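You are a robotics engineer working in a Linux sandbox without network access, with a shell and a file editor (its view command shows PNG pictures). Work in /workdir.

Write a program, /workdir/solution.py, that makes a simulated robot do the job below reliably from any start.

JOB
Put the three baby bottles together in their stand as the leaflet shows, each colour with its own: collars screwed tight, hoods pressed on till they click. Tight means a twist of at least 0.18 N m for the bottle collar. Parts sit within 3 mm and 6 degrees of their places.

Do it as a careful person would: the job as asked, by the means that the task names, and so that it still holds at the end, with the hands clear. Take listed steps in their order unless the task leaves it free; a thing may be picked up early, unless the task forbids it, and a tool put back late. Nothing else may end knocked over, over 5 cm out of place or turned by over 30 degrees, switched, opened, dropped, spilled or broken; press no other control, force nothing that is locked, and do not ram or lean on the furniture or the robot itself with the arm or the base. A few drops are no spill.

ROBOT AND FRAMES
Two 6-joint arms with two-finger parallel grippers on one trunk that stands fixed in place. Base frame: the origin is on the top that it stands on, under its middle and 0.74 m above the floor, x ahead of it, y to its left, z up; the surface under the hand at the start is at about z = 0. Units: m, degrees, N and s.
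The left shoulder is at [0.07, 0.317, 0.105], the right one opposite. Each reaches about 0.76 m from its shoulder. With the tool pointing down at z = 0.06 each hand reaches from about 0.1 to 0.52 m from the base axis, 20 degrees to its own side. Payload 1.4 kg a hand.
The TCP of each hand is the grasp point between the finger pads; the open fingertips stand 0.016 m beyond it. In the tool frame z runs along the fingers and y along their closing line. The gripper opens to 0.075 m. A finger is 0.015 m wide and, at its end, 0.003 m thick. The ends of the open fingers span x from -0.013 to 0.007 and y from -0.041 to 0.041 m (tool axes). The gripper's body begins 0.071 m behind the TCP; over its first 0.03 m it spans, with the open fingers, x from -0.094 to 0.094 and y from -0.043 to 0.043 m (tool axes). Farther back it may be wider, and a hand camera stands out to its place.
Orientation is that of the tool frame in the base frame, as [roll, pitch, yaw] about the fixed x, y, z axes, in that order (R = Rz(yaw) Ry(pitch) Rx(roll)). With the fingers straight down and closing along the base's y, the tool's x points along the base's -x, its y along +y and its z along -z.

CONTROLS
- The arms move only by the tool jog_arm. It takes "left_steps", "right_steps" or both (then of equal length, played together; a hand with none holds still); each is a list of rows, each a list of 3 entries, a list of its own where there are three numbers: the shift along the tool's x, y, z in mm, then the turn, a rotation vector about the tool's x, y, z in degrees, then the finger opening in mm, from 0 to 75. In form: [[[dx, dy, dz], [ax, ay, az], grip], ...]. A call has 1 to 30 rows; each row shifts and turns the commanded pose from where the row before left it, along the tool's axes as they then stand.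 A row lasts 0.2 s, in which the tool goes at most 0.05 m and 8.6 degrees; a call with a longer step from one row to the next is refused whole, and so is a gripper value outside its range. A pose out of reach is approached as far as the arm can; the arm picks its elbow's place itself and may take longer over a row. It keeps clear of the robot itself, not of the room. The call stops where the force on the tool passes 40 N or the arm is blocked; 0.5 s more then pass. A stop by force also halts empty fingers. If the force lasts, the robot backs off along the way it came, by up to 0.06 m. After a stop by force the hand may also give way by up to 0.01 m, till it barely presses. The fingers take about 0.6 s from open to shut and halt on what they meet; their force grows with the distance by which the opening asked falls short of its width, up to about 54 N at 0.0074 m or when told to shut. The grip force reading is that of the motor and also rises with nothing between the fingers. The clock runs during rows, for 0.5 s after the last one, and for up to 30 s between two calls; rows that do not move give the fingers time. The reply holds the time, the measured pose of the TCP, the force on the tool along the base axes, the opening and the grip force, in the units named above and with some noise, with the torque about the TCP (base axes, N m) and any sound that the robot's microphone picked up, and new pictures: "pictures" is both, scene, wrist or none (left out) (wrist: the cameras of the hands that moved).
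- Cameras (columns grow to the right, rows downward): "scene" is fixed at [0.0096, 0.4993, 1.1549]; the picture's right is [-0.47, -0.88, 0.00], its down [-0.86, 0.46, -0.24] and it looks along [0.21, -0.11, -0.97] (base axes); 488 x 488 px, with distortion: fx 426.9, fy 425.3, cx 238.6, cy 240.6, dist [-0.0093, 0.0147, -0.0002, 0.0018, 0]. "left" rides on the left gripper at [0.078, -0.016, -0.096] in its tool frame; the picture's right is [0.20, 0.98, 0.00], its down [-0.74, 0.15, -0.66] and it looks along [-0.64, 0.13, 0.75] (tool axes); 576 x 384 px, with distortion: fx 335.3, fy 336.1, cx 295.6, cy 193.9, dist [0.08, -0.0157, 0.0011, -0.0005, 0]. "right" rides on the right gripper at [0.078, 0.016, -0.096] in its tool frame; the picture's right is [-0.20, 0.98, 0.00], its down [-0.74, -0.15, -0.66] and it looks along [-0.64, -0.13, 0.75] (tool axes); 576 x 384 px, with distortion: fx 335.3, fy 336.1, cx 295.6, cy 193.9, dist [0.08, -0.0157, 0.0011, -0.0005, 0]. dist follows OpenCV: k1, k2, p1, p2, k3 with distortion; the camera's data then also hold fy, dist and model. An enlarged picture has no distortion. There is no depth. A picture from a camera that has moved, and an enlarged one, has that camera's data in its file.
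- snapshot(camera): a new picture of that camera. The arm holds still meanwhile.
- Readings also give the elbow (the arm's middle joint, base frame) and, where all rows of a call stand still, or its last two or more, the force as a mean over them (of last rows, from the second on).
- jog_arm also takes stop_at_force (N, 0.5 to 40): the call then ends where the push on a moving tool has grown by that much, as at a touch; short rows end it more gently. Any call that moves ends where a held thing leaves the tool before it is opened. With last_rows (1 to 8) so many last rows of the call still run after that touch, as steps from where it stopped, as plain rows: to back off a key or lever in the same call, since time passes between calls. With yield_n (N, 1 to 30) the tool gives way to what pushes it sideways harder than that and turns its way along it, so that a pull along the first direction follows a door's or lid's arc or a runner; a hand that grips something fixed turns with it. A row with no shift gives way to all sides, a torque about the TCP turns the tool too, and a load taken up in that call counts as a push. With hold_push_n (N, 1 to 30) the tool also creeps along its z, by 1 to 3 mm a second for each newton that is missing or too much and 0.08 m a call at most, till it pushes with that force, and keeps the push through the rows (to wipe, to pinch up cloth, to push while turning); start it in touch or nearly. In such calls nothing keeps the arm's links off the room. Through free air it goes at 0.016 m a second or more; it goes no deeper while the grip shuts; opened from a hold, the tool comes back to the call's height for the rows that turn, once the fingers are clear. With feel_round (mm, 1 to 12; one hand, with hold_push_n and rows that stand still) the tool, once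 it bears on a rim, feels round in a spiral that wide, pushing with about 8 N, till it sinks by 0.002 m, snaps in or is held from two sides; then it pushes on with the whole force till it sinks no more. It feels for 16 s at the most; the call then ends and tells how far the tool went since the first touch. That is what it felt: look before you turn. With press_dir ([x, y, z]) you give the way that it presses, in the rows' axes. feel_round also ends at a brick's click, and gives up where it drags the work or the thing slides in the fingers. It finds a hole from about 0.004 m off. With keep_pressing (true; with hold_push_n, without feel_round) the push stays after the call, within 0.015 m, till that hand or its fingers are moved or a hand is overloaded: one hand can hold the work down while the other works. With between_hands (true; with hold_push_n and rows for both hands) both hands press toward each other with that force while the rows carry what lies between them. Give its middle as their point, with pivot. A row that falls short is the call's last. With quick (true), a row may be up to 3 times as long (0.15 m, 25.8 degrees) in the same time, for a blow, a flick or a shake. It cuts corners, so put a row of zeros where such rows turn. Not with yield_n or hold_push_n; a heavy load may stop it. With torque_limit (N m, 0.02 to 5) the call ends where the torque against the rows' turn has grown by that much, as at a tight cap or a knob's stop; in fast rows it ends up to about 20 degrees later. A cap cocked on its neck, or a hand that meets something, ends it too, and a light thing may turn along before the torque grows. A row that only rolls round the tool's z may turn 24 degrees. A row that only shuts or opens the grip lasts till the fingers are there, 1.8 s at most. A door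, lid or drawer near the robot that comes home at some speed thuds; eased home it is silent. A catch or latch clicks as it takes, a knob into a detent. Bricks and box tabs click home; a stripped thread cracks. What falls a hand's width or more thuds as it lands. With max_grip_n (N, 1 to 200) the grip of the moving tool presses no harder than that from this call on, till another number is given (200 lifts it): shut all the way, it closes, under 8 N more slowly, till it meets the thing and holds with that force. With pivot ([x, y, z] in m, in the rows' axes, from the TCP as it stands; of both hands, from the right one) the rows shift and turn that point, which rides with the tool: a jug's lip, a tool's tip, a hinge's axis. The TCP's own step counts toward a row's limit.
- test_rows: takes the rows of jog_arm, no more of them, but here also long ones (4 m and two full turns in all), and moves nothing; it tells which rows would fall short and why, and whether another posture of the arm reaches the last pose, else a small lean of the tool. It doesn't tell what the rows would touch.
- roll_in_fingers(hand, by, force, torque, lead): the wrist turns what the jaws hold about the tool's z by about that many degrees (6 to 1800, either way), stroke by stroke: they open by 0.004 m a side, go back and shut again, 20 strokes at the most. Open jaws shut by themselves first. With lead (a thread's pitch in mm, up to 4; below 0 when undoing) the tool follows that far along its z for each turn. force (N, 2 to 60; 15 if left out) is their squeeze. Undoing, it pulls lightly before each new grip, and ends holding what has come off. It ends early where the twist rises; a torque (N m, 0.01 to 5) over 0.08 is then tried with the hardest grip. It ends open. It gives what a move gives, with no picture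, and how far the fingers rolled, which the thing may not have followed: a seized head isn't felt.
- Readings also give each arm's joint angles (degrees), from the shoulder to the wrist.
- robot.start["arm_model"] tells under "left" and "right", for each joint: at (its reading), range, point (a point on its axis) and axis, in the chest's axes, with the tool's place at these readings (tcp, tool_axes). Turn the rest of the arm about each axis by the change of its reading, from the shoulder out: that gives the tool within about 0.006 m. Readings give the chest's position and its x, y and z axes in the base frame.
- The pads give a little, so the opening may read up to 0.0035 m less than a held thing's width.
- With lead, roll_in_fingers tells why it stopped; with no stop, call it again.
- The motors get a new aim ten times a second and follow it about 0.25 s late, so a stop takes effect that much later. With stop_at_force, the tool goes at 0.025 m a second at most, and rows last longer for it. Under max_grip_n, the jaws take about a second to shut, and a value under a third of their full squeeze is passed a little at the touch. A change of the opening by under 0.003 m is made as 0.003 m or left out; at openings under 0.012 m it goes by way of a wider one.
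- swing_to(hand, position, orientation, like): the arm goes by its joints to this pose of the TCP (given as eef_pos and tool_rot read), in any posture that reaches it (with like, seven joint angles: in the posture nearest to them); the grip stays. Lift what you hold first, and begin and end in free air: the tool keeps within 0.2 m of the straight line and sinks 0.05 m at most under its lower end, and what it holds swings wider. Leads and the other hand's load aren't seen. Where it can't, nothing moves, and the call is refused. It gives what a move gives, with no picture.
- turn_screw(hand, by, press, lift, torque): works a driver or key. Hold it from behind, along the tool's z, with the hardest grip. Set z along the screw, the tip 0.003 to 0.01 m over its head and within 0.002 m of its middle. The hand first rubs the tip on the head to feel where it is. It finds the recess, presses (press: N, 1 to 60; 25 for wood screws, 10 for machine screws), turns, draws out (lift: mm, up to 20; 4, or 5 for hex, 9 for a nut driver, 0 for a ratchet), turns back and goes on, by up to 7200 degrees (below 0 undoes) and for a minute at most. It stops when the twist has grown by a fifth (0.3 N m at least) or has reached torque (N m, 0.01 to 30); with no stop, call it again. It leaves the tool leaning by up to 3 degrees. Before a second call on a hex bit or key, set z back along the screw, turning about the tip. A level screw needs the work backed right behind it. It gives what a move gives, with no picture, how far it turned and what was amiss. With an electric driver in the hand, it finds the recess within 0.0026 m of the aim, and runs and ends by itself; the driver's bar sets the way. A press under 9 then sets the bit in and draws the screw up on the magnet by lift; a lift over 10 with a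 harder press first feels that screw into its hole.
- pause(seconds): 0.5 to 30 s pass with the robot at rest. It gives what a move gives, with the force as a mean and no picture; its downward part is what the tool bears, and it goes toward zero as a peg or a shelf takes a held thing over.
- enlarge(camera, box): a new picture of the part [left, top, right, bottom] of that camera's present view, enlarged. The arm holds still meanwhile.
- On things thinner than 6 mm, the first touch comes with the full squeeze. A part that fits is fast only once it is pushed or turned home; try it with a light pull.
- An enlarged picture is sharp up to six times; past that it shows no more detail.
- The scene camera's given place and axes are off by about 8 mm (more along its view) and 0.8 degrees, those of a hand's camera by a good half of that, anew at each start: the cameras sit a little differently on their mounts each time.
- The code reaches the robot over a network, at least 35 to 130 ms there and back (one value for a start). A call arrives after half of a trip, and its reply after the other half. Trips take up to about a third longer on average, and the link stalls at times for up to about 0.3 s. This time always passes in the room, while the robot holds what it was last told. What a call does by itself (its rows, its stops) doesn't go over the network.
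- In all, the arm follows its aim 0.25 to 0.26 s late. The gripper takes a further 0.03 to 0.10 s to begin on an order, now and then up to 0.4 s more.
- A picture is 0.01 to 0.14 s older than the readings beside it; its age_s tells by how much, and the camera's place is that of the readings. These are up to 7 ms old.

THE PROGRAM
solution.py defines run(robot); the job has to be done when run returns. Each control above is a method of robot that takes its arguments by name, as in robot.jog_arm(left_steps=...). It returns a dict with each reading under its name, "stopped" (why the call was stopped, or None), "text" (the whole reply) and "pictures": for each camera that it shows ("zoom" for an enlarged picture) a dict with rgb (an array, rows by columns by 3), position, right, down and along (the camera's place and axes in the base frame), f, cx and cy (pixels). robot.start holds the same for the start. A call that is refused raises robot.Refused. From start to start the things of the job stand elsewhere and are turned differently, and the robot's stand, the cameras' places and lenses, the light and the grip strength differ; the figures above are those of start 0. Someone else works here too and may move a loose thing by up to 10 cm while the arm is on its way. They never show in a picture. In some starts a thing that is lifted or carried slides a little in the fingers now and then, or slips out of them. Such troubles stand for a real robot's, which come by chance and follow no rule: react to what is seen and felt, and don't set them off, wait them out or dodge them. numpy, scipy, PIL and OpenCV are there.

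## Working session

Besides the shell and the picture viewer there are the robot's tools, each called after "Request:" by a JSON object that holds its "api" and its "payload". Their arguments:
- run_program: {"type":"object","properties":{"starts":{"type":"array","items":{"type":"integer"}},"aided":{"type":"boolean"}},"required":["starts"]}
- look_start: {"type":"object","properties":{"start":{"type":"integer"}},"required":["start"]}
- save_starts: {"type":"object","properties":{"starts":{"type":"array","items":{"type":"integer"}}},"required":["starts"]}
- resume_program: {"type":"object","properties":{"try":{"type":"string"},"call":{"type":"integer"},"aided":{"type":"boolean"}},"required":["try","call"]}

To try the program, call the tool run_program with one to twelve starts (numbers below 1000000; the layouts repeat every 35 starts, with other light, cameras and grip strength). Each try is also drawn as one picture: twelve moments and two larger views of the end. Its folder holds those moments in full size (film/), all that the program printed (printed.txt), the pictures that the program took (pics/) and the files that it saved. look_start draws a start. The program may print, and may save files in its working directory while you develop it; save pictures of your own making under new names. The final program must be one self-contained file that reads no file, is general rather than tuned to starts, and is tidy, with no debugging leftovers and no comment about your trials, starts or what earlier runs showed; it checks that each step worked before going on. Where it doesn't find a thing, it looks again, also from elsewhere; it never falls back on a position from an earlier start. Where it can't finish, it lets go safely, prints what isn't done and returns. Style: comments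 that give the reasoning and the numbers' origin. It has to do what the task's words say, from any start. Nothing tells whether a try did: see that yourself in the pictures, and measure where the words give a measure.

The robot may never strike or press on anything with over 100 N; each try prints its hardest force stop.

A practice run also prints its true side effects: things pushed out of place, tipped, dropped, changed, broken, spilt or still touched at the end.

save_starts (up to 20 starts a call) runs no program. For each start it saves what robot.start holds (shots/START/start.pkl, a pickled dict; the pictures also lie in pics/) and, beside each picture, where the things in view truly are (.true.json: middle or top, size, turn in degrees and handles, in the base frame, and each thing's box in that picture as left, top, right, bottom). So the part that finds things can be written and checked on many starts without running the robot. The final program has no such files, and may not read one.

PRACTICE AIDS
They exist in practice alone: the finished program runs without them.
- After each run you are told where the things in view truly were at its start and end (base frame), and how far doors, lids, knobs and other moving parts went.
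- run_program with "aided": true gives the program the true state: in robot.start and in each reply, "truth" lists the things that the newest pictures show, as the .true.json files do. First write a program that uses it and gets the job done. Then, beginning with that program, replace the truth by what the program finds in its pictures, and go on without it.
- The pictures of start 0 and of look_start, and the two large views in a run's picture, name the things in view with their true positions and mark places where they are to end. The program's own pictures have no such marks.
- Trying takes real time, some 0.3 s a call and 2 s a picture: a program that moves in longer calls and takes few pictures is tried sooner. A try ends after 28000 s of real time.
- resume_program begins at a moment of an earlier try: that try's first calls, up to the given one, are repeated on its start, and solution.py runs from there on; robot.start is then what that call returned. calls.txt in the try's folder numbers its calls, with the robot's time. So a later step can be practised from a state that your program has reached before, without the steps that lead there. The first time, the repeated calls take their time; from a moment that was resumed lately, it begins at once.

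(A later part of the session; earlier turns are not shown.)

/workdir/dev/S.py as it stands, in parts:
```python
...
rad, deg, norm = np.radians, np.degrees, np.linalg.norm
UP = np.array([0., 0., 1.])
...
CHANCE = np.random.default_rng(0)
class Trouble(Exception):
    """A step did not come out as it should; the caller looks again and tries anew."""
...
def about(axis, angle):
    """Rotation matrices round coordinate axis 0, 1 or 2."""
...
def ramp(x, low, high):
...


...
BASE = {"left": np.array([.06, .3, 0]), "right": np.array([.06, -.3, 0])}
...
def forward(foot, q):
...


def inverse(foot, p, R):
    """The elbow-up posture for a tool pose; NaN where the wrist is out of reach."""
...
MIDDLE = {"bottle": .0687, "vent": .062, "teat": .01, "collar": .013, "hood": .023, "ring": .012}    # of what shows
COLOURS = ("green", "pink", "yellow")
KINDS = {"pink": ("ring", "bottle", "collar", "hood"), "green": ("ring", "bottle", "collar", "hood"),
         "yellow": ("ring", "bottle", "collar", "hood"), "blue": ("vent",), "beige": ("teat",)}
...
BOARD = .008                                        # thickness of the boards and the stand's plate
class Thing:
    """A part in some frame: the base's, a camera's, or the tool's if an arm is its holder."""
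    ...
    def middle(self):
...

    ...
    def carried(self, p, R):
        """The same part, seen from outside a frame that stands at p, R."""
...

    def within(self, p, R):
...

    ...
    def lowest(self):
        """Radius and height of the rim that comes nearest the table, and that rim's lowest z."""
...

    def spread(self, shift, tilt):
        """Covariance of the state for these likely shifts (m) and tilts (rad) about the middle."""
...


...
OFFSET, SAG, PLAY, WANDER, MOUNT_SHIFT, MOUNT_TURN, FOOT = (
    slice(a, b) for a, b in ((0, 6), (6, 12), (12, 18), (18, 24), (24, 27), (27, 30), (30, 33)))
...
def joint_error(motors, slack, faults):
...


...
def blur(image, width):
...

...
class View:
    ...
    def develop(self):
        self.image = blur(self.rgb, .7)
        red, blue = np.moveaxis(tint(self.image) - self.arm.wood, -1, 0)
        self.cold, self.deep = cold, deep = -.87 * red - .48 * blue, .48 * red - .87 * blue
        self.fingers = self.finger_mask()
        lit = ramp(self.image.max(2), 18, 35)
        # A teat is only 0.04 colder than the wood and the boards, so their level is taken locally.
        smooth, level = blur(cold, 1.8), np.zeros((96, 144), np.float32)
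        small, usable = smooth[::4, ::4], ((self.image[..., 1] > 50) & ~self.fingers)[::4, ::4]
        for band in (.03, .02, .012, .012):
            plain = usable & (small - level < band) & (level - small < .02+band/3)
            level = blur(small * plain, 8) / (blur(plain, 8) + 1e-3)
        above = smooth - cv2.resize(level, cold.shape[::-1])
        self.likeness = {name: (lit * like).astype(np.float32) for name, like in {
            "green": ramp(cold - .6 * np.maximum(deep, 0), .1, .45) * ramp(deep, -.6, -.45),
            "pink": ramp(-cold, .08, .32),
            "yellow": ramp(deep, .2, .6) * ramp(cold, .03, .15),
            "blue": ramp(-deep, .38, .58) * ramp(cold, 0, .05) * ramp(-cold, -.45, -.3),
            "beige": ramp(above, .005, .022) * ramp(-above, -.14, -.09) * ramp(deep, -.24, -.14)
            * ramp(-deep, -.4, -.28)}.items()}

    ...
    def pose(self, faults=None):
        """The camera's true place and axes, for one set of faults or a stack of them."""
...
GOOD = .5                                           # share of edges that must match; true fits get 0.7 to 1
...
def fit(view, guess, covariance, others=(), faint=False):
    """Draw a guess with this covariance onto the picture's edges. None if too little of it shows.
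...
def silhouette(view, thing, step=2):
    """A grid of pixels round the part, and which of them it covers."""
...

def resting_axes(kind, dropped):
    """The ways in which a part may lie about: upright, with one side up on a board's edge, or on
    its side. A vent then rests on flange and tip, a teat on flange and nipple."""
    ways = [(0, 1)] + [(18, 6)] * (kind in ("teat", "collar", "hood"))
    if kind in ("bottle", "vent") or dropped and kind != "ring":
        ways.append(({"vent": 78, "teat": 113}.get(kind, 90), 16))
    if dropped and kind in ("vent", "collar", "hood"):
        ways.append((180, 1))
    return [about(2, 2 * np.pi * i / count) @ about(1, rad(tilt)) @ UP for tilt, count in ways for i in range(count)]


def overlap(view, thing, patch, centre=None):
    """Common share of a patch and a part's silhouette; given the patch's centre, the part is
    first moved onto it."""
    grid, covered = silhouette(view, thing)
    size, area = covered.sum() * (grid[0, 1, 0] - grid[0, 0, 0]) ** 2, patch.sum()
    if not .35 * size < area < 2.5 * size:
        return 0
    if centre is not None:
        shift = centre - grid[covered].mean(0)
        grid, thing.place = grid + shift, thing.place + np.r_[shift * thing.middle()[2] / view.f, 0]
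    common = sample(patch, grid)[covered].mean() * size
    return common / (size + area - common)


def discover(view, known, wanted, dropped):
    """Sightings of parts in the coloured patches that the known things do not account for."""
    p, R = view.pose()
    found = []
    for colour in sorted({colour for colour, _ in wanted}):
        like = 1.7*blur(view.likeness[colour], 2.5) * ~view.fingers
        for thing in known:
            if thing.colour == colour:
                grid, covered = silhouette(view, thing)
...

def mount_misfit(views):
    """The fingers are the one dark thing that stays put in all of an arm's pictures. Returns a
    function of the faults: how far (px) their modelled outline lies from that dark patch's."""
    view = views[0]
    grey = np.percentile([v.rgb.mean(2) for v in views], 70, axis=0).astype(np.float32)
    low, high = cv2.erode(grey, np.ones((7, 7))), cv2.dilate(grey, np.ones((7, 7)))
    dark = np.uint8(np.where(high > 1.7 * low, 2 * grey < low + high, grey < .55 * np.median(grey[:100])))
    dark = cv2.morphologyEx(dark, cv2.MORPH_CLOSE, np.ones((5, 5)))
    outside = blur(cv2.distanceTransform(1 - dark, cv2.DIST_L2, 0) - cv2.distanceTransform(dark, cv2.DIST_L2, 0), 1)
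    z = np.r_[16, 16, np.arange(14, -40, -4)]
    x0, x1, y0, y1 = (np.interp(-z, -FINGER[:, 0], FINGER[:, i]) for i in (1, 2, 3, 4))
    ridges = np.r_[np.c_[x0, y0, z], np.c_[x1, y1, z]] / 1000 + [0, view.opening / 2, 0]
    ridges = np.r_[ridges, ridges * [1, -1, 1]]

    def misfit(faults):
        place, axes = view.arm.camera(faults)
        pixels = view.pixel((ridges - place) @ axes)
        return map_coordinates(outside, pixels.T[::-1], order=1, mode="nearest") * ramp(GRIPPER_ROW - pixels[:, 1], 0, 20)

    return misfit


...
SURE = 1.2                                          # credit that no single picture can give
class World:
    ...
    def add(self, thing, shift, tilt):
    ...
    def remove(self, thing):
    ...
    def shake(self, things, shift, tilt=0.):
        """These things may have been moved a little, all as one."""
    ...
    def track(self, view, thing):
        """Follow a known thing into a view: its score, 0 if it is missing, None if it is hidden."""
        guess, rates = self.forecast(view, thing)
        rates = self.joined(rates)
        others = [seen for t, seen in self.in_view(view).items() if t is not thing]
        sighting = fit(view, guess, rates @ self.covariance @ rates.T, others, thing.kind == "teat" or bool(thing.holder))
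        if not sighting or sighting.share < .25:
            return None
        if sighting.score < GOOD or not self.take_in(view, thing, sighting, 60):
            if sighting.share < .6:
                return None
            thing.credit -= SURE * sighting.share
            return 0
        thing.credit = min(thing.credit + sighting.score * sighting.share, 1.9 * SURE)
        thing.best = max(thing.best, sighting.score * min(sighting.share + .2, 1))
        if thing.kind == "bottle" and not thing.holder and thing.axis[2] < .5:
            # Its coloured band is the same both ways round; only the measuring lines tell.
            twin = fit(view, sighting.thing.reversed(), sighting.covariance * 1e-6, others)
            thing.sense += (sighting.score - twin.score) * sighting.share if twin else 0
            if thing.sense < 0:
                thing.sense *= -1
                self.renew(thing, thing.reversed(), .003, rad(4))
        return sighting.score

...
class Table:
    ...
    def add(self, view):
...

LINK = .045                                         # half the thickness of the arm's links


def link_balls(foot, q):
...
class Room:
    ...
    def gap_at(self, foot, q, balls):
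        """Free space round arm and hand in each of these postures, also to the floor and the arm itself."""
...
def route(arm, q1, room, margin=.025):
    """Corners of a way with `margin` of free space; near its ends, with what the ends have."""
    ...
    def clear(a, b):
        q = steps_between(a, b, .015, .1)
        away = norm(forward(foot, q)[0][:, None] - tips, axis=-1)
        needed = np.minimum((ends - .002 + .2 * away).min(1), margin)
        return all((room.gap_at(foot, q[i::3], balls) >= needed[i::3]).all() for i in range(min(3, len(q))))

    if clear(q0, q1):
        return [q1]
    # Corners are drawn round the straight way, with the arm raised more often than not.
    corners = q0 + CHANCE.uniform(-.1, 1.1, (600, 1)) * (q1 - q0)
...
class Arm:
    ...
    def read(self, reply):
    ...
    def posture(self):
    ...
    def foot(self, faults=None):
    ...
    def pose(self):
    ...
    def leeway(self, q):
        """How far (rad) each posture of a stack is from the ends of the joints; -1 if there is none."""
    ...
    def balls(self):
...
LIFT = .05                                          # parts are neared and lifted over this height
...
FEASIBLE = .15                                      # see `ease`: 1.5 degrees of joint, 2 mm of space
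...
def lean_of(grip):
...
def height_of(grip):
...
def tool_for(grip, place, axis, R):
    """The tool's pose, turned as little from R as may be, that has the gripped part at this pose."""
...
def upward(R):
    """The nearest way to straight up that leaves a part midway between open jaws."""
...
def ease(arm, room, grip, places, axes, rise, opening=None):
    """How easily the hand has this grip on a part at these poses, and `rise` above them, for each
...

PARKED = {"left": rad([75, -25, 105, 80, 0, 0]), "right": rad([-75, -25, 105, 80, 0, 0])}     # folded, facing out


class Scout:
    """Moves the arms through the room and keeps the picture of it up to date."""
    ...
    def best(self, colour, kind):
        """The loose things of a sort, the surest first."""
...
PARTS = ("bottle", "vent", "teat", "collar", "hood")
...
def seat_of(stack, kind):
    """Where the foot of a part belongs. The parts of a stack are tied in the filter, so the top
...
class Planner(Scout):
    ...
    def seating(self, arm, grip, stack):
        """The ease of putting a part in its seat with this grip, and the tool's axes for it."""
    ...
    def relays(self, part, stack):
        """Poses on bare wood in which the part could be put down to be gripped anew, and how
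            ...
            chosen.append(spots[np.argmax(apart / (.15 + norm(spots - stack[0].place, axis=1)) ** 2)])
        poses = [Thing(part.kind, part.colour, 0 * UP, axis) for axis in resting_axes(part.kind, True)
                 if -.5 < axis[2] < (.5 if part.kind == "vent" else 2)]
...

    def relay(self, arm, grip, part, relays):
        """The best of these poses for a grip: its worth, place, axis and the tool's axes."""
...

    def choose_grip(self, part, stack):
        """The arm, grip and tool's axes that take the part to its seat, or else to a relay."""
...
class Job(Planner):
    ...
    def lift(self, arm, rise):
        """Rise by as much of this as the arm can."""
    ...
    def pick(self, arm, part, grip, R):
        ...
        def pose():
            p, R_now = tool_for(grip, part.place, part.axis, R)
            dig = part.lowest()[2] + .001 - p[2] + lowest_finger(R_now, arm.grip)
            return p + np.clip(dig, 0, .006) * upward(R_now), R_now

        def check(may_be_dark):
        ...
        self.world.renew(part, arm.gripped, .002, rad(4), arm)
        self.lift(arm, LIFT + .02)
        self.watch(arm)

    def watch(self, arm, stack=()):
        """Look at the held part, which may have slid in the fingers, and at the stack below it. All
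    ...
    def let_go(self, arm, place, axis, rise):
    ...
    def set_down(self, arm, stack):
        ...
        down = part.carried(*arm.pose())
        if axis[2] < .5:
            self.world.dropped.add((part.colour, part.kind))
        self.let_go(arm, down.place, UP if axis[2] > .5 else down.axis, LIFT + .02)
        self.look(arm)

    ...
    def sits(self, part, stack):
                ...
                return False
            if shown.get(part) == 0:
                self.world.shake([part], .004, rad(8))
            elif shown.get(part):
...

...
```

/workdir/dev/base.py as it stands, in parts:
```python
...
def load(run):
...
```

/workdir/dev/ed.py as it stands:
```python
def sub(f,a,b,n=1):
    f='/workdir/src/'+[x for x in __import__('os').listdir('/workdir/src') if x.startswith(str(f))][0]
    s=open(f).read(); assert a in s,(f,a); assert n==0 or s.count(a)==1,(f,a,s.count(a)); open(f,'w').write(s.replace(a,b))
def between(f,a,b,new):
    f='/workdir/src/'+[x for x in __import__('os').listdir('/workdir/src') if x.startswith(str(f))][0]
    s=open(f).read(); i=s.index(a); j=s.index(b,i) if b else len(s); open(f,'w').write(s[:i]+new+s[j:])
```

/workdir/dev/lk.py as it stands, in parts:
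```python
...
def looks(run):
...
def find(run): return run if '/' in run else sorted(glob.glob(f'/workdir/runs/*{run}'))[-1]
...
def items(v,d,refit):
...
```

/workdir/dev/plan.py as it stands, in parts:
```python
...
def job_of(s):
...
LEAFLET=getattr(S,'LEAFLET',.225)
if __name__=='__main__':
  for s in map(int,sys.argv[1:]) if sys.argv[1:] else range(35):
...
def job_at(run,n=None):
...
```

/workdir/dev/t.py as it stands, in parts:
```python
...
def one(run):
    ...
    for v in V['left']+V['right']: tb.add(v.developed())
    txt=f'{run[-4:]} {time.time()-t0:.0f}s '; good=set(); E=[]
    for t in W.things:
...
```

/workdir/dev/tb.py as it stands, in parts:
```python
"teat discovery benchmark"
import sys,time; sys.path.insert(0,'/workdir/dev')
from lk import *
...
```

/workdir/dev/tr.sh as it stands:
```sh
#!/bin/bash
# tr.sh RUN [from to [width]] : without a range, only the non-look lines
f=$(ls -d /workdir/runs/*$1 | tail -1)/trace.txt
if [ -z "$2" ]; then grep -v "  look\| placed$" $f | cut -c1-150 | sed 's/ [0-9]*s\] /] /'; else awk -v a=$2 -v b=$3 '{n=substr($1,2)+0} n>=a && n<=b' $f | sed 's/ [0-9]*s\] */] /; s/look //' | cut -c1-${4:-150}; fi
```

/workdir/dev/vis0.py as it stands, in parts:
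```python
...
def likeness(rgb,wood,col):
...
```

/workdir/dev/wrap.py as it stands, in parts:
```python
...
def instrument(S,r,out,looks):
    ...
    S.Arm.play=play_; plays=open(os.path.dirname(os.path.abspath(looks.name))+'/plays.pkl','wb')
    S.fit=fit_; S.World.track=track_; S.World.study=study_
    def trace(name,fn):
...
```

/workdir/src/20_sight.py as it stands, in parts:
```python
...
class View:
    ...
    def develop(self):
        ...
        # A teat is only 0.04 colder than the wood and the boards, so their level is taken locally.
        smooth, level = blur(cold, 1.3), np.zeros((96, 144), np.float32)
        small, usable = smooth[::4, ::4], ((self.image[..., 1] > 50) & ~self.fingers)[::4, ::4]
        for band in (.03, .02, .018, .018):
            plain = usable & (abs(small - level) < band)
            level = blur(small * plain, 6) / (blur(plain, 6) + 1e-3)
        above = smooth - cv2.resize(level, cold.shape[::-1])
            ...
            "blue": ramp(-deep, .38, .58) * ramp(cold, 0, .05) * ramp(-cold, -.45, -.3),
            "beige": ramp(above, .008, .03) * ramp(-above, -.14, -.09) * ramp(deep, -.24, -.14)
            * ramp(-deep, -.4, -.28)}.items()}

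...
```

View /workdir/v/a.png

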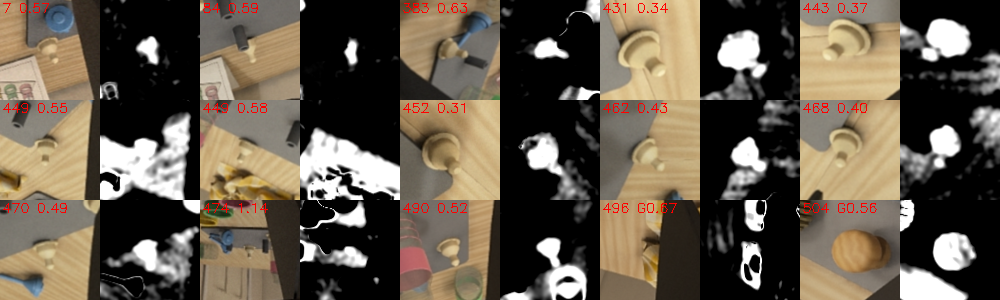

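```bash
cd /workdir; cat > /tmp/e.py <<'E'
import sys; sys.path.insert(0,'/workdir/dev')
from ed import *
sub(20,'''        for band in (.03, .02, .018, .018):
            plain = usable & (abs(small - level) < band)
            level = blur(small * plain, 6) / (blur(plain, 6) + 1e-3)''','''        for band in (.03, .02, .012, .012):
            plain = usable & (small - level < band) & (level - small < .02 + band / 3)
            level = blur(small * plain, 8) / (blur(plain, 8) + 1e-3)''')
sub(20,'blur(cold, 1.3), np.zeros','blur(cold, 1.8), np.zeros')
sub(20,'only 0.04 colder','only 0.02 to 0.05 colder')
sub(20,'ramp(above, .008, .03)','ramp(above, .005, .024)')
between(20,'def discover','def mount_misfit','''def identify(view, patch, centre, colour, known, dropped):
    """The sighting that best accounts for a coloured patch, if any does."""
    (p, R), sightings = view.pose(), []
    ray = R @ view.ray(centre)
    spot = p - ray * p[2] / min(ray[2], -1e-3)
    for kind in KINDS[colour] if norm(spot - p) < .6 and -.1 < spot[0] < .8 else ():
        guesses = []
        for axis in resting_axes(kind, (colour, kind) in dropped):
            thing = Thing(kind, colour, np.zeros(3), axis)
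            thing.place[2] = BOARD / 2 - thing.lowest()[2]
            thing.place += p + ray * (thing.middle()[2] - p[2]) / ray[2] - thing.middle()
            thing = thing.within(p, R)
            guesses.append((overlap(view, thing, patch, centre) + .1 * (axis[2] > .99), thing))
        for common, thing in sorted(guesses, key=lambda guess: -guess[0])[:4]:
            sighting = common > .35 and fit(view, thing, thing.spread(np.array([.003, .003, .012]), rad(8)), known)
            if sighting and sighting.share > .6:
                sightings.append((sighting.score * np.sqrt(overlap(view, sighting.thing, patch)), sighting))
    merit, sighting = max(sightings, key=lambda pair: pair[0], default=(0, None))
    return sighting if merit > GOOD else None


def discover(view, known, wanted, dropped):
    """Sightings of parts in the coloured patches that the known things do not account for."""
    found = []
    for colour in sorted({colour for colour, _ in wanted}):
        # A teat's patch is ragged, and streaks in the wood are as pale as it, though narrow.
        smooth, narrow, levels = (2.5, 7, (.55, .28)) if colour == "beige" else (1, 2, (.5,))
        like = blur(view.likeness[colour], smooth) * ~view.fingers
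        for level in levels:
            for thing in known + [sighting.thing for sighting in found]:
                if thing.colour == colour:
                    grid, covered = silhouette(view, thing)
                    for x, y in grid[covered]:
                        cv2.circle(like, (round(x), round(y)), int(grid[0, 1, 0] - grid[0, 0, 0]) + 3, 0, -1)
            patches = cv2.morphologyEx(np.uint8(like > level), cv2.MORPH_OPEN, np.ones((narrow, narrow)))
            _, labels, boxes, centres = cv2.connectedComponentsWithStats(patches)
            sightings = [identify(view, np.float32(labels == i), centres[i], colour, known, dropped)
                         for i in np.nonzero(boxes[:, cv2.CC_STAT_AREA] > 150)[0] if i]
            found += [sighting for sighting in sightings if sighting and (colour, sighting.thing.kind) in wanted]
    return found


''')
E
python3 /tmp/e.py; python3 dev/mk.py; python3 -W ignore dev/tb.py
cat > /tmp/m.py <<'E'
import sys; sys.path.insert(0,'/workdir/dev')
from lk import *
B={}
for run in sorted(glob.glob('/workdir/runs/02[26]_*')):
    K=looks(run); seen={}
    for n in sorted(K):
        d=K[n]
        if not any(w in('survey','sweep') for w in d['where']): break
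        last=d; f=d['faults']; p,R=forward(BASE[d['side']]+f[FOOT],d['motors']+joint_error(d['motors'],d['slack'],f)); p,R=p+R@d['mount'][0],R@d['mount'][1]
        for r in d['rec']:
            if r['res']: seen.setdefault((r['guess'][:2]),[]).append((Thing(*r['fit']).carried(p,R).middle(),r['score']*min(r['share']+.2,1)))
    for x,h,s,c in last['things']:
        t=Thing(*x); B.setdefault(t.kind,[]).append(max([s for m,s in seen.get(x[:2],[]) if norm(m-t.middle())<.04],default=0))
for k,v in B.items(): print(k,np.sort(v)[:8])
E
python3 /tmp/m.py
```

```text
wood 0: 0/0 snan 0.27: 20/20 s0.85 0.35: 6/6 s0.83 0.43: 4/4 s0.81
board 0: 8/8 s0.87 0.27: 112/113 s0.89 0.35: 67/67 s0.89 0.43: 34/35 s0.87
ghosts 2 [0.61 0.67] views 518 t 0.233Traceback (most recent call last):
  File "/tmp/m.py", line 12, in <module>
    for x,h,s,c in last['things']:
                   ^^^^
NameError: name 'last' is not defined. Did you mean: 'cast'?
```

```bash
cd /workdir; sed -i "s/if not any(w in('survey','sweep') for w in d\['where'\]): break/if 'find' in d['where']: break/" /tmp/m.py; python3 /tmp/m.py; dev/tr.sh 026_start21 630 650; dev/tr.sh 026_start32 100 122; dev/tr.sh 026_start23 125 150;  dev/tr.sh 026_start23 665 712
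```

```text
teat [0.66 0.83 0.87 0.88 0.89 0.9  0.9  0.9 ]
vent [0.8  0.85 0.91 0.91 0.93 0.93 0.94 0.94]
bottle [0.81 0.81 0.85 0.85 0.86 0.88 0.88 0.9 ]
ring [0.83 0.84 0.85 0.85 0.85 0.85 0.86 0.86]
collar [0.87 0.87 0.87 0.88 0.88 0.89 0.89 0.89]
hood [0.82 0.84 0.84 0.86 0.88 0.88 0.89 0.9 ]
[631] l  check<pick ph1/6?
[635] l  check<pick ph1/10! +pink hood[ 0.26 -0.24  0.03]
[639] trouble: the grip on the pink hood failed at 0 mm
[646] r  inspect<find yh90/10 ph0/10! ph81/5 -pink hood
[646] grip yellow hood [ 0.15 -0.12  0.03] axis [-0.22 -0.03  0.97] left lean 30 h 28 q [-76.  32.  83.  57.  16.  77.] 0.2s
[650] l  check<pick yh75/6 e(-3.0,0.1,3.4) t13/14
[100] l  survey gh92/10 yc89/6 yh95/4 gc93/10
[100] survey 27s cpu leaflet [0.56 0.05 0.5 ] pegs [0.27 0.57 0.38 0.57 0.48 0.57] missing set() 18
[102] l  inspect<find bv98/6 gb87/10
[102] grip green bottle [0.63 0.7  0.02] axis [ 1.   -0.01 -0.01] left lean 125 h 45 q [33. 71. 29. 36. -2. 44.] 0.7s
[104] l  check<pick gb87/10 e(0.7,-0.1,-4.1) t90/90
[108] l  check<pick 
[113] trouble: the grip on the green bottle failed at 0 mm
[119] l  inspect<find bv98/10 bv86/10 bv85/10 bt91/3 pb88/10 bt95/10 gb5/10! e(-6.3,-52.1,-4.1) t90/90
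[119] grip pink bottle [0.34 0.6  0.08] axis [0.03 0.   1.  ] left lean 15 h 68 q [46. 29. 77. 65. 10. 50.] 0.4s
[121] l  check<pick bv92/7 bv74/10 bt94/4 pb93/10 e(1.1,0.3,0.3) t2/0 bt84/10 gb0/9! -green bottle
[125] l  watch<pick gb*96/9 e(4.5,0.2,-0.6) t1/0 bv72/10 pb89/10
[125] put green bottle lean 15 open 0.051 q [-25.  12. 101.  51.   1.   3.]
[127] l  watch<line_up gb*93/9 e(1.1,0.9,0.2) t0/1 pr89/9 pc82/6
[129] l  watch<line_up gb*91/9 e(1.2,0.8,-0.2) t0/1 pr90/10 pc90/5
[131] l  watch<line_up gb*88/9 e(0.3,0.7,0.7) t0/1 gr88/3 pr90/10 pc85/4 yr89/3
[133] let_go off [-0.42 -0.01 -0.2 ] F [ 2.1 -1.2  6.5] 
[136] l  sits<accept pr87/9 pc90/3 gb47/8! e(0.1,0.8,-0.1) t0/0
[138] l  inspect<sits gr80/6 pc88/4 yr82/10 bt92/3 gb61/10 e(-5.1,-0.3,12.1) t1/0
[140] l  inspect<sits gr88/5 pr82/3 pc83/3 yr86/10 gb71/10 e(-2.5,0.4,5.6) t1/0
[140] sits False [-2.83 -0.56  5.67] tilt 0.9
[140] trouble: the green bottle does not sit in its place
[143] l  inspect<find pb81/10
[143] grip pink bottle [0.37 0.7  0.03] axis [-0.05  1.   -0.  ] left lean 110 h 68 q [ 50.  48.  59.  58. -13. -41.] 1.4s
[145] l  check<pick pb82/10 e(4.4,0.2,-0.9) t90/90
[148] l  check<pick pb78/10 e(4.4,0.0,-0.7) t90/90
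[665] let_go off [ 3.58 -1.95 -0.16] F [-2.9  1.8  8.8] 
[668] l  sits<accept gh83/6 e(0.7,0.2,-0.6) t1/0
[668] sits True [-0.52 -0.75  1.57] tilt 0.8
[668] green hood placed
[671] r  inspect<find ph80/8
[671] trouble: no grip on the pink hood
[674] r  inspect<find gr80/6 pr77/3 ph83/5 e(-3.7,1.2,-2.0) t13/12 yh86/10 gb84/9 pb75/4
[674] grip yellow hood [ 0.2  -0.22  0.03] axis [0.02 0.   1.  ] left lean 30 h 28 q [-75.  46.  62.  42.  -3.  -6.] 0.2s
[677] l  check<pick ph82/6 yh87/5 e(-3.1,2.6,2.1) t1/0 pc0/3?
[680] l  check<pick ph85/6 yh86/10 e(-3.1,2.6,2.1) t1/0
[685] l  watch<pick yh*85/9 e(-2.3,1.4,3.6) t1/0 ph82/6 pc3/4?
[685] put yellow hood lean 30 open 0.051 q [-11.  -9. 108.  52.  -0.  -0.]
[687] l  watch<line_up yh*87/9 e(2.1,0.7,-0.4) t0/1 gh81/6
[689] l  watch<line_up yh*85/9 e(1.4,0.1,0.4) t0/1 yc84/3 e(0.9,0.3,0.8) t1/0 gh76/6
[692] l  watch<line_up yh*84/9 e(0.5,0.2,0.7) t0/1 yc86/4 e(0.9,0.4,0.7) t1/0 gh90/7
[695] l  watch<line_up yh*85/9 e(1.6,0.5,0.6) t0/1 yc89/4 e(0.9,0.3,0.8) t1/0 gh89/7
[696] let_go off [ 1.67 -0.71  0.58] F [-0.5 -0.2  7.2] 
[699] l  sits<accept gh80/6 yh81/6 e(0.9,0.3,-0.3) t2/0
[699] sits True [-1.53 -0.61  1.74] tilt 2.0
[699] yellow hood placed
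[702] r  inspect<find ph76/9
[702] trouble: no grip on the pink hood
[705] r  inspect<find ph76/8 e(-3.7,1.2,-2.0) t13/12
[705] trouble: no grip on the pink hood
[708] r  inspect<find ph81/9 e(-3.7,1.2,-2.0) t13/12 pc2/6! -pink collar
[708] grip pink hood [ 0.5  -0.27  0.03] axis [ 0.2  -0.1   0.98] right lean 35 h 28 q [ 5. 34. 82. 45. 12. 30.] 0.1s
[710] r  check<pick ph82/6 e(-3.8,1.2,-2.0) t13/12
```

```bash
cd /workdir; python3 dev/cl.py 026_start32 102 116 "baby bottle" | cut -c1-190; python3 dev/lk.py 026_start23 136 138 140 -p -n 2
```

```text
102 snapshot [(array([341., 601.,  63.]), 0), (array([615., 696.,  26.]), 90), (array([269., 380.,  26.]), 90)]
103 l 23 d [-29.8  88.5 127.6] g69 p [600.5 654.7  83.7] o69.1 F [6. 3. 0.]  
104 snapshot [(array([341., 601.,  63.]), 0), (array([615., 696.,  26.]), 90), (array([269., 380.,  26.]), 90)]
105 l 4 d [11.3  6.2 21.3] g69 p [600.4 674.5  71. ] o69.1 F [-0. -1.  1.]  
106 l 2 d [ 6.2 -6.9  5.1] g69 p [601.3 675.2  62.9] o69.1 F [-5. -3. -1.]  
107 l 6 d [22.7 -0.  30.3] g69 stop=12 p [602.  696.3  31.2] o69.1 F [-4. -3. -0.]  
108 snapshot [(array([341., 601.,  63.]), 0), (array([615., 696.,  26.]), 90), (array([269., 380.,  26.]), 90)]
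109 l 2 d [-4.2  5.7 -7.2] g69 p [599.9 692.2  31.5] o69.1 F [ 5.  5. -1.]  
110 l 2 d [-2.5 -0.1  2.1] g69 p [602.3 692.5  32.5] o69.1 F [-0. -1. -2.]  
111 l 2 d [0. 0. 0.] g0 max_=20 p [613.  702.6  55.3] o11.2 F [-2. -1. -0.]  1 (left): the held thing left the tool; the comman 
112 l 1 d [0. 0. 0.] g0 p [612.8 703.8  57. ] o0.0 F [-5. -4. -1.]  
113 l 1 d [0. 0. 0.] g0 p [612.8 703.8  57. ] o0.0 F [-6. -4.  0.]  
114 l 3 d [-0.2  2.  -0.8] g0 p [612.  704.7  58.4] o0.0 F [-5. -3. -0.]  
115 l 2 d [0. 0. 0.] g17 max_=200 p [612.1 704.6  55. ] o17.2 F [5. 3. 2.]  
116 l 1 d [0. 0. 0.] g17 p [612.1 704.6  55.1] o17.2 F [5. 3. 2.]  
```

View /workdir/v/a.png

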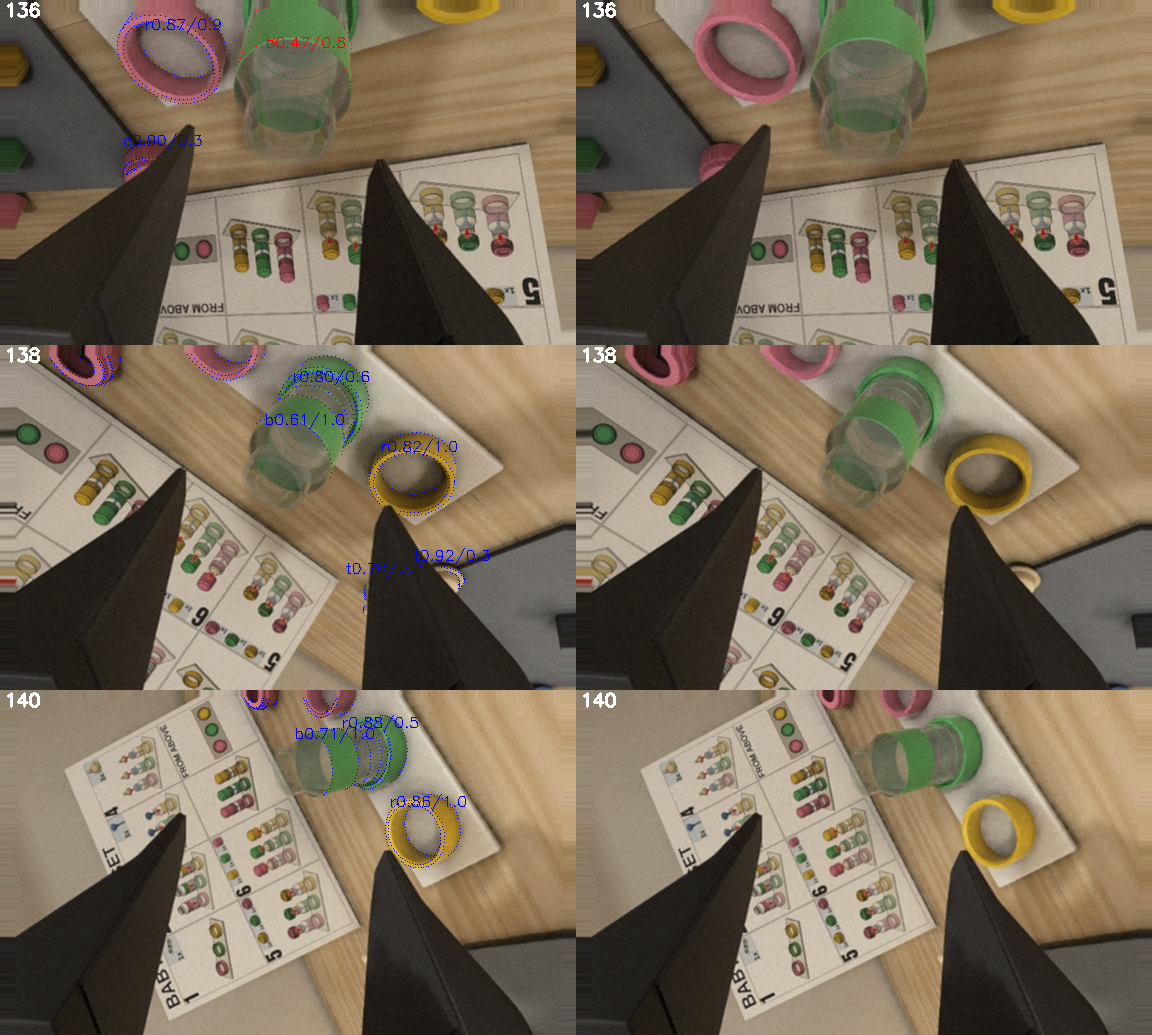

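```bash
cd /workdir; dev/tr.sh 026_start2 118 128 110; dev/tr.sh 026_start3 694 700 110;  python3 - <<'E'
s=open('/workdir/dev/wrap.py').read()
if 'routes.pkl' not in s:
    s=s.replace("    S.fit=fit_;","""    route=S.route
    def route_(arm,q1,room,*a):
        t=time.process_time(); ok=False
        try: x=route(arm,q1,room,*a); ok=x; return x
        finally:
            t=time.process_time()-t
            if not ok or len(ok)>1: pickle.dump(dict(n=r.n,side=arm.side,q0=arm.posture(),q1=q1,foot=arm.foot(),balls=arm.balls(),faults=arm.faults,room=room.__dict__,way=ok,t=t),open('routes.pkl','ab'))
    S.route=route_
    S.fit=fit_;""")
    open('/workdir/dev/wrap.py','w').write(s)
E
cat > /tmp/r.py <<'E'
import sys; sys.path.insert(0,'/workdir/dev')
from plan import *
from lk import *
run=find('026_start13'); L=load(run); j=job_at('026_start13',210); arm=j.arms[0]; arm.read(L[209][3]); arm.grip=0
arm.load=[t for t in j.world.things if t.holder][0]; part=arm.load
stack=j.stacks['pink']; w,place,axis,R=j.relay(arm,part,part,j.relays(part,stack)); p,R=tool_for(part,place,axis,R); q1=inverse(arm.foot(),p+.06*upward(R),R)
room=j.room(arm); print(w,place,deg(arm.posture()),deg(q1),1000*room.gap_at(arm.foot(),np.array([arm.posture(),q1]),arm.balls()))
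for i in range(6):
    t=time.time()
    try: print(deg(route(arm,q1,room)).round().tolist(),time.time()-t)
    except Trouble: print('fail',time.time()-t)
E
python3 /tmp/r.py
```

```text
[118] l  check<pick gb49/7! e(-0.4,-0.3,-4.8) t91/90
[123] l  watch<pick gb*83/6 e(-0.3,-0.5,-4.9) t91/90
[123] set_down green bottle
[123] trouble: no free way for the left arm
[124] set_down green bottle
[126] l  watch<set_down gb*84/6 e(-0.1,2.1,3.3) t91/90 gc86/10 yh89/8 pr84/6
[694] l  sits<accept yh70/6 e(1.4,0.7,-4.0) t1/0
[694] sits True [ 0.26 -0.16  0.14] tilt 0.7
[694] yellow hood placed
[697] r  inspect<find gh85/10
[697] grip green hood [ 0.3  -0.27  0.02] axis [0.01 0.   1.  ] left lean 40 h 28 q [-69.  55.  50.  35.  -2. 
[698] trouble: no free way for the left arm
0.9486529462800289 [ 0.24 -0.17  0.03] [ 53.1   53.22  39.1   65.61 -33.43 -21.31] [-67.62  42.15  59.35  45.15  12.76  18.55] [27.92 32.84]
fail 1.3155322074890137
fail 1.4191763401031494
fail 1.2733867168426514
fail 1.3172109127044678
fail 1.2953824996948242
fail 1.2368366718292236
```

```bash
cd /workdir; cat > /tmp/e.py <<'E'
import sys; sys.path.insert(0,'/workdir/dev')
from ed import *
sub(50,'''PARKED = {"left": rad([75, -25, 105, 80, 0, 0]), "right": rad([-75, -25, 105, 80, 0, 0])}     # folded, facing out


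''','')
sub(40,'''half the thickness of the arm's links
''','''half the thickness of the arm's links
PARKED = {"left": rad([75, -25, 105, 80, 0, 0]), "right": rad([-75, -25, 105, 80, 0, 0])}     # folded, facing out
''')
between(40,'    # Corners are drawn round',None,'''    # Corners are drawn round the straight way, with the arm more or less folded and raised.
    along, folded, stray = CHANCE.uniform(size=(3, 1000, 1))
    corners = q0 + np.clip(1.4 * along - .2, 0, 1) * (q1 - q0)
    corners += folded ** 2 * (PARKED[arm.side] - corners) * [0, 1, 1, .5, 0, 0]
    corners += stray * CHANCE.normal([0, -.2, -.15, -.1, 0, 0], [.25, .35, .35, .4, .25, .25], corners.shape)
    corners = corners[arm.leeway(corners) > .05]
    corners = corners[room.gap_at(foot, corners, balls) > margin]
    detours = norm(corners - q0, axis=1) + norm(corners - q1, axis=1)
    trees = [[q0]], [[q1]]                          # the free ways found so far from either end
    for q in corners[np.argsort(detours + CHANCE.exponential(.3, len(corners)))][:200]:
        ways = []
        for tree in trees:
            near = sorted(tree[1:], key=lambda way: norm(way[-1] - q) + .3 * len(way))[:2]
            ways.append(next((way + [q] for way in tree[:1] + near if clear(way[-1], q)), []))
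            tree += [ways[-1]] * bool(ways[-1])
        if all(ways):
            return ways[0][1:] + ways[1][-2::-1]
    if margin > .02:
        return route(arm, q1, room, .012)
    raise Trouble(f"no free way for the {arm.side} arm")
''')
# misses and weak ghosts
sub(30,'''            if sighting.share < .6:
                return None
            thing.credit -= SURE * sighting.share
            return 0
        thing.credit = min(thing.credit + sighting.score * sighting.share, 1.9 * SURE)
        thing.best = max(thing.best, sighting.score * min(sighting.share + .2, 1))
''','''            if sighting.share < (.6 if sighting.score > .15 else .4):
                return None
            thing.credit -= SURE * sighting.share * ramp(-norm(guess.middle()), -.6, -.35)
            return 0
        # Seen from near by, true parts match by 0.8 or more, and other things by 0.67 at the most.
        thing.best = max(thing.best, sighting.score * min(sighting.share + .2, 1))
        proven = thing.best > .72 or thing.credit > SURE or thing.seated
        thing.credit = min(thing.credit + sighting.score * sighting.share, 1.9 * SURE if proven else SURE)
''')
sub(60,'''            if shown.get(part) == 0:
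                self.world.shake([part], .004, rad(8))''','''            if shown.get(part) == 0 and attempt:
                self.world.shake([part], .003, rad(8))''')
sub(60,'''            p, R_now = tool_for(grip, part.place, part.axis, R)
''','''            p, R_now = tool_for(grip, part.place, part.axis, R)
            # Of slanting jaws the lower one has to touch first: the upper one would roll the part out.
            p = p + .006 * R_now[2, 1] * R_now[:, 1]
''')
sub(60,'''        self.lift(arm, LIFT + .02)
        self.watch(arm)
''','''        if part.colour in COLOURS:                  # there is only one of it
            for twin in self.best(part.colour, part.kind):
                if twin is not part:
                    self.world.remove(twin)
        self.lift(arm, LIFT + .02)
        self.watch(arm)
''')
E
python3 /tmp/e.py; python3 dev/mk.py; python3 /tmp/r.py
```

```text
0.9486529462800289 [ 0.24 -0.17  0.03] [ 53.1   53.22  39.1   65.61 -33.43 -21.31] [-67.62  42.15  59.35  45.15  12.76  18.55] [27.92 32.84]
[[10.0, 25.0, 40.0, 80.0, -9.0, -1.0], [-26.0, 13.0, 58.0, 70.0, 1.0, -1.0], [-68.0, 42.0, 59.0, 45.0, 13.0, 19.0]] 0.7668354511260986
[[4.0, 19.0, 50.0, 80.0, -1.0, -11.0], [-29.0, 19.0, 54.0, 59.0, 7.0, 1.0], [-68.0, 42.0, 59.0, 45.0, 13.0, 19.0]] 0.6244001388549805
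[[4.0, 20.0, 41.0, 75.0, -26.0, -13.0], [-33.0, 19.0, 59.0, 59.0, -7.0, 2.0], [-68.0, 42.0, 59.0, 45.0, 13.0, 19.0]] 0.6325287818908691
[[31.0, 32.0, 43.0, 65.0, -20.0, -1.0], [5.0, 18.0, 48.0, 69.0, -4.0, -9.0], [-24.0, 13.0, 67.0, 61.0, -3.0, 7.0], [-68.0, 42.0, 59.0, 45.0, 13.0, 19.0]] 0.4817655086517334
[[19.0, 16.0, 53.0, 56.0, -13.0, -15.0], [2.0, 18.0, 65.0, 71.0, -14.0, -6.0], [-26.0, 14.0, 55.0, 66.0, -15.0, -7.0], [-68.0, 42.0, 59.0, 45.0, 13.0, 19.0]] 0.5532903671264648
[[22.0, 33.0, 44.0, 68.0, -27.0, -16.0], [-6.0, 14.0, 60.0, 67.0, -14.0, -5.0], [-25.0, 19.0, 58.0, 53.0, -2.0, -2.0], [-68.0, 42.0, 59.0, 45.0, 13.0, 19.0]] 0.6787736415863037
```

```bash
cd /workdir; cat > /tmp/e.py <<'E'
import sys; sys.path.insert(0,'/workdir/dev')
from ed import *
between(20,'def resting_axes','def overlap','''def tilted(tilt, count):
    """Axes at this tilt (degrees), spread evenly all round."""
    return list(about(2, 2 * np.pi * np.arange(count) / count) @ about(1, rad(tilt)) @ UP)


def resting_axes(kind, dropped):
    """The ways in which a part may lie about: upright, with one side up on a board's edge, on its
    side, or on its head."""
    axes = [UP] + tilted(18, 6 * (kind in ("teat", "collar", "hood")))
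    if kind in ("bottle", "vent") or dropped and kind != "ring":
        axes += tilted(LYING.get(kind, 90), 16)
    return axes + [-UP] * (dropped and kind in ("vent", "collar", "hood"))


''')
sub(15,'''COLOURS = ''','''LYING = {"vent": 78, "teat": 113}                   # tilt of those that rest on their flange and their tip
COLOURS = ''')
between(60,'        poses = [Thing(part.kind, part.colour, 0 * UP, axis) for axis in resting','    def relay(','''        # On its side a part may roll. Let go at a tilt, it rights itself: this keeps within three
        # quarters of the angle at which its middle would be over its foot's edge.
        axes = tilted(LYING.get(part.kind, 90), 16)
        for tilt in range(0, {"vent": 0, "bottle": 15, "hood": 45}.get(part.kind, 60), 15):
            axes += tilted(tilt, 12 if tilt else 1)
        poses = [Thing(part.kind, part.colour, 0 * UP, axis) for axis in axes]
        places = np.array(chosen)[:, None] - [pose.middle() * [1, 1, 0] + pose.lowest()[2] * UP for pose in poses]
        axes = np.broadcast_to(axes, places.shape)
        resting = places[:, :17].reshape(-1, 3), axes[:, :17].reshape(-1, 3)
        # From a pose that leads nowhere it is at least within easy reach for another change of grip.
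        onward = .14 - .1 * norm(resting[0] - [.3, stack[0].place[1], 0], axis=1) + .02 * resting[1][:, 2]
        for arm in self.arms:
            for grip in (grip_on(part, lean) for lean in range(-65, 66, 10)):
                final = self.seating(arm, grip, stack)[0]
                if final > FEASIBLE:
                    score = ease(arm, self.room(arm, [part]), grip, *resting, LIFT)[0].max(1)
                    onward = np.maximum(onward, np.minimum(score, final))
        onward = onward.reshape(len(chosen), -1)[:, np.minimum(np.arange(len(poses)), 16)]
        onward *= 1 if long else np.interp(axes[..., 2], [0, .7, .97, 1], [.3, .5, .7, 1])
        return places.reshape(-1, 3), axes.reshape(-1, 3), onward.ravel()

''')
sub(60,'''        if axis[2] < .5:
            self.world.dropped.add((part.colour, part.kind))
        self.let_go(arm, down.place, UP if axis[2] > .5 else down.axis, LIFT + .02)
''','''        if axis[2] < .9:
            self.world.dropped.add((part.colour, part.kind))
        if axis[2] > .5:
            down.place[2], down.axis = down.lowest()[2], UP
        self.let_go(arm, down.place, down.axis, LIFT + .02)
''')
E
python3 /tmp/e.py; python3 dev/mk.py; cat > dev/plan2.py <<'E'
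"plans for dropped parts: how many picks till seated"
import sys; sys.path.insert(0,'/workdir/dev')
from plan import *
def fill(j,kind):
    for t in [t for t in j.world.things if t.kind in PARTS[:PARTS.index(kind)]]: j.world.remove(t)
    for c,s in j.stacks.items():
        for k in PARTS[:PARTS.index(kind)]:
            t=Thing(k,c,seat_of(s,k),UP); t.seated=True; j.world.add(t,.001,.01); s.append(t)
def chain_of(j,t,stack):
    out=[]
    for i in range(6):
        try: arm,grip,R=j.choose_grip(t,stack)
        except Trouble: return out+['NOGRIP']
        sc=j.seating(arm,grip,stack)[0]; out.append(f'{arm.side[0]}{lean_of(grip):.0f}h{1000*height_of(grip):.0f}')
        if sc>=FEASIBLE: return out+[f'seat{sc:.1f}']
        w,place,axis,R=j.relay(arm,grip,t,j.relays(t,stack))
        if w<=0: return out+['NOPLACE']
        out.append(f'>{deg(np.arccos(axis[2])):.0f}'); t.place,t.axis=place.copy(),axis.copy()
        if axis[2]>.5: t.place[2],t.axis=0,UP
    return out+['LOOP']
if __name__=='__main__':
  kind,tilt=sys.argv[1],float(sys.argv[2]); rng=np.random.default_rng(1)
  for s in map(int,sys.argv[3:]):
    j=job_of(s); fill(j,kind); t=[t for t in j.world.things if t.kind==kind][0]; stack=j.stacks[t.colour]
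    while True:
        p=np.r_[rng.uniform(.15,.48),stack[0].place[1]+rng.uniform(-.35,.35),0]
        if min(norm((o.middle()-p)[:2]) for o in j.world.things if o is not t)>.075 and min(norm(p-b) for b in BASE.values())>.14: break
    t.axis=about(2,rng.uniform(0,6.3))@about(1,rad(tilt))@UP; t.place=p; t.place=p-t.lowest()[2]*UP; t0=time.time()
    print(s,p[:2],t.axis,*chain_of(j,t,stack),f'{time.time()-t0:.0f}s',flush=True)
E
python3 dev/plan2.py teat 113 $(seq 0 9) > /tmp/a.txt & python3 dev/plan2.py teat 113 $(seq 10 19) > /tmp/b.txt; wait; cat /tmp/a.txt /tmp/b.txt
```

```text
0 [0.32 0.51] [ 0.57  0.73 -0.39] l125h31 >113 r-80h31 >45 l25h31 seat1.1 2s
1 [ 0.46 -0.31] [-0.82  0.42 -0.39] r-115h31 >113 r95h31 >45 r25h31 seat1.1 3s
2 [0.26 0.51] [-0.31  0.87 -0.39] l95h31 >45 l25h31 seat1.1 2s
3 [0.3  0.08] [-0.76  0.52 -0.39] l-95h31 >45 l25h31 seat1.1 2s
4 [0.4  0.04] [-0.92  0.08 -0.39] r-80h31 >45 l25h31 seat1.1 2s
5 [0.47 0.09] [-0.13 -0.91 -0.39] r-85h31 >45 r25h31 seat1.1 2s
6 [0.2  0.51] [-0.91 -0.1  -0.39] l95h31 >45 l25h31 seat1.1 2s
7 [0.19 0.24] [ 0.17 -0.91 -0.39] l95h31 >45 l25h31 seat1.1 2s
8 [0.35 0.57] [ 0.89  0.23 -0.39] l115h31 >113 l95h31 >45 l25h31 seat1.1 3s
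9 [ 0.32 -0.27] [ 0.85  0.35 -0.39] r145h31 >113 r140h31 >113 r140h31 >113 r140h31 >113 r140h31 >113 r140h31 >113 LOOP 4s
10 [0.32 0.37] [ 0.57  0.73 -0.39] l95h31 >45 l25h31 seat1.1 2s
11 [ 0.46 -0.25] [-0.82  0.42 -0.39] r-95h31 >45 l30h31 seat1.1 1s
12 [0.26 0.46] [-0.31  0.87 -0.39] l95h31 >45 l25h31 seat1.1 2s
13 [0.24 0.41] [-0.18  0.9  -0.39] l95h31 >45 l25h31 seat1.1 1s
14 [0.31 0.17] [ 0.9  -0.21 -0.39] l95h31 >45 r25h31 seat1.1 2s
15 [0.41 0.17] [ 0.81 -0.44 -0.39] l110h31 >113 l95h31 >45 l25h31 seat1.1 3s
16 [ 0.16 -0.1 ] [-0.89  0.23 -0.39] l-115h31 >113 r95h31 >45 r25h31 seat1.1 4s
17 [0.24 0.41] [-0.92 -0.06 -0.39] l-115h31 >113 l95h31 >45 l25h31 seat1.1 3s
18 [0.32 0.2 ] [ 0.55  0.74 -0.39] l95h31 >45 r25h31 seat1.1 2s
19 [0.41 0.  ] [ 0.31 -0.87 -0.39] r-80h31 >45 l25h31 seat1.1 2s
```

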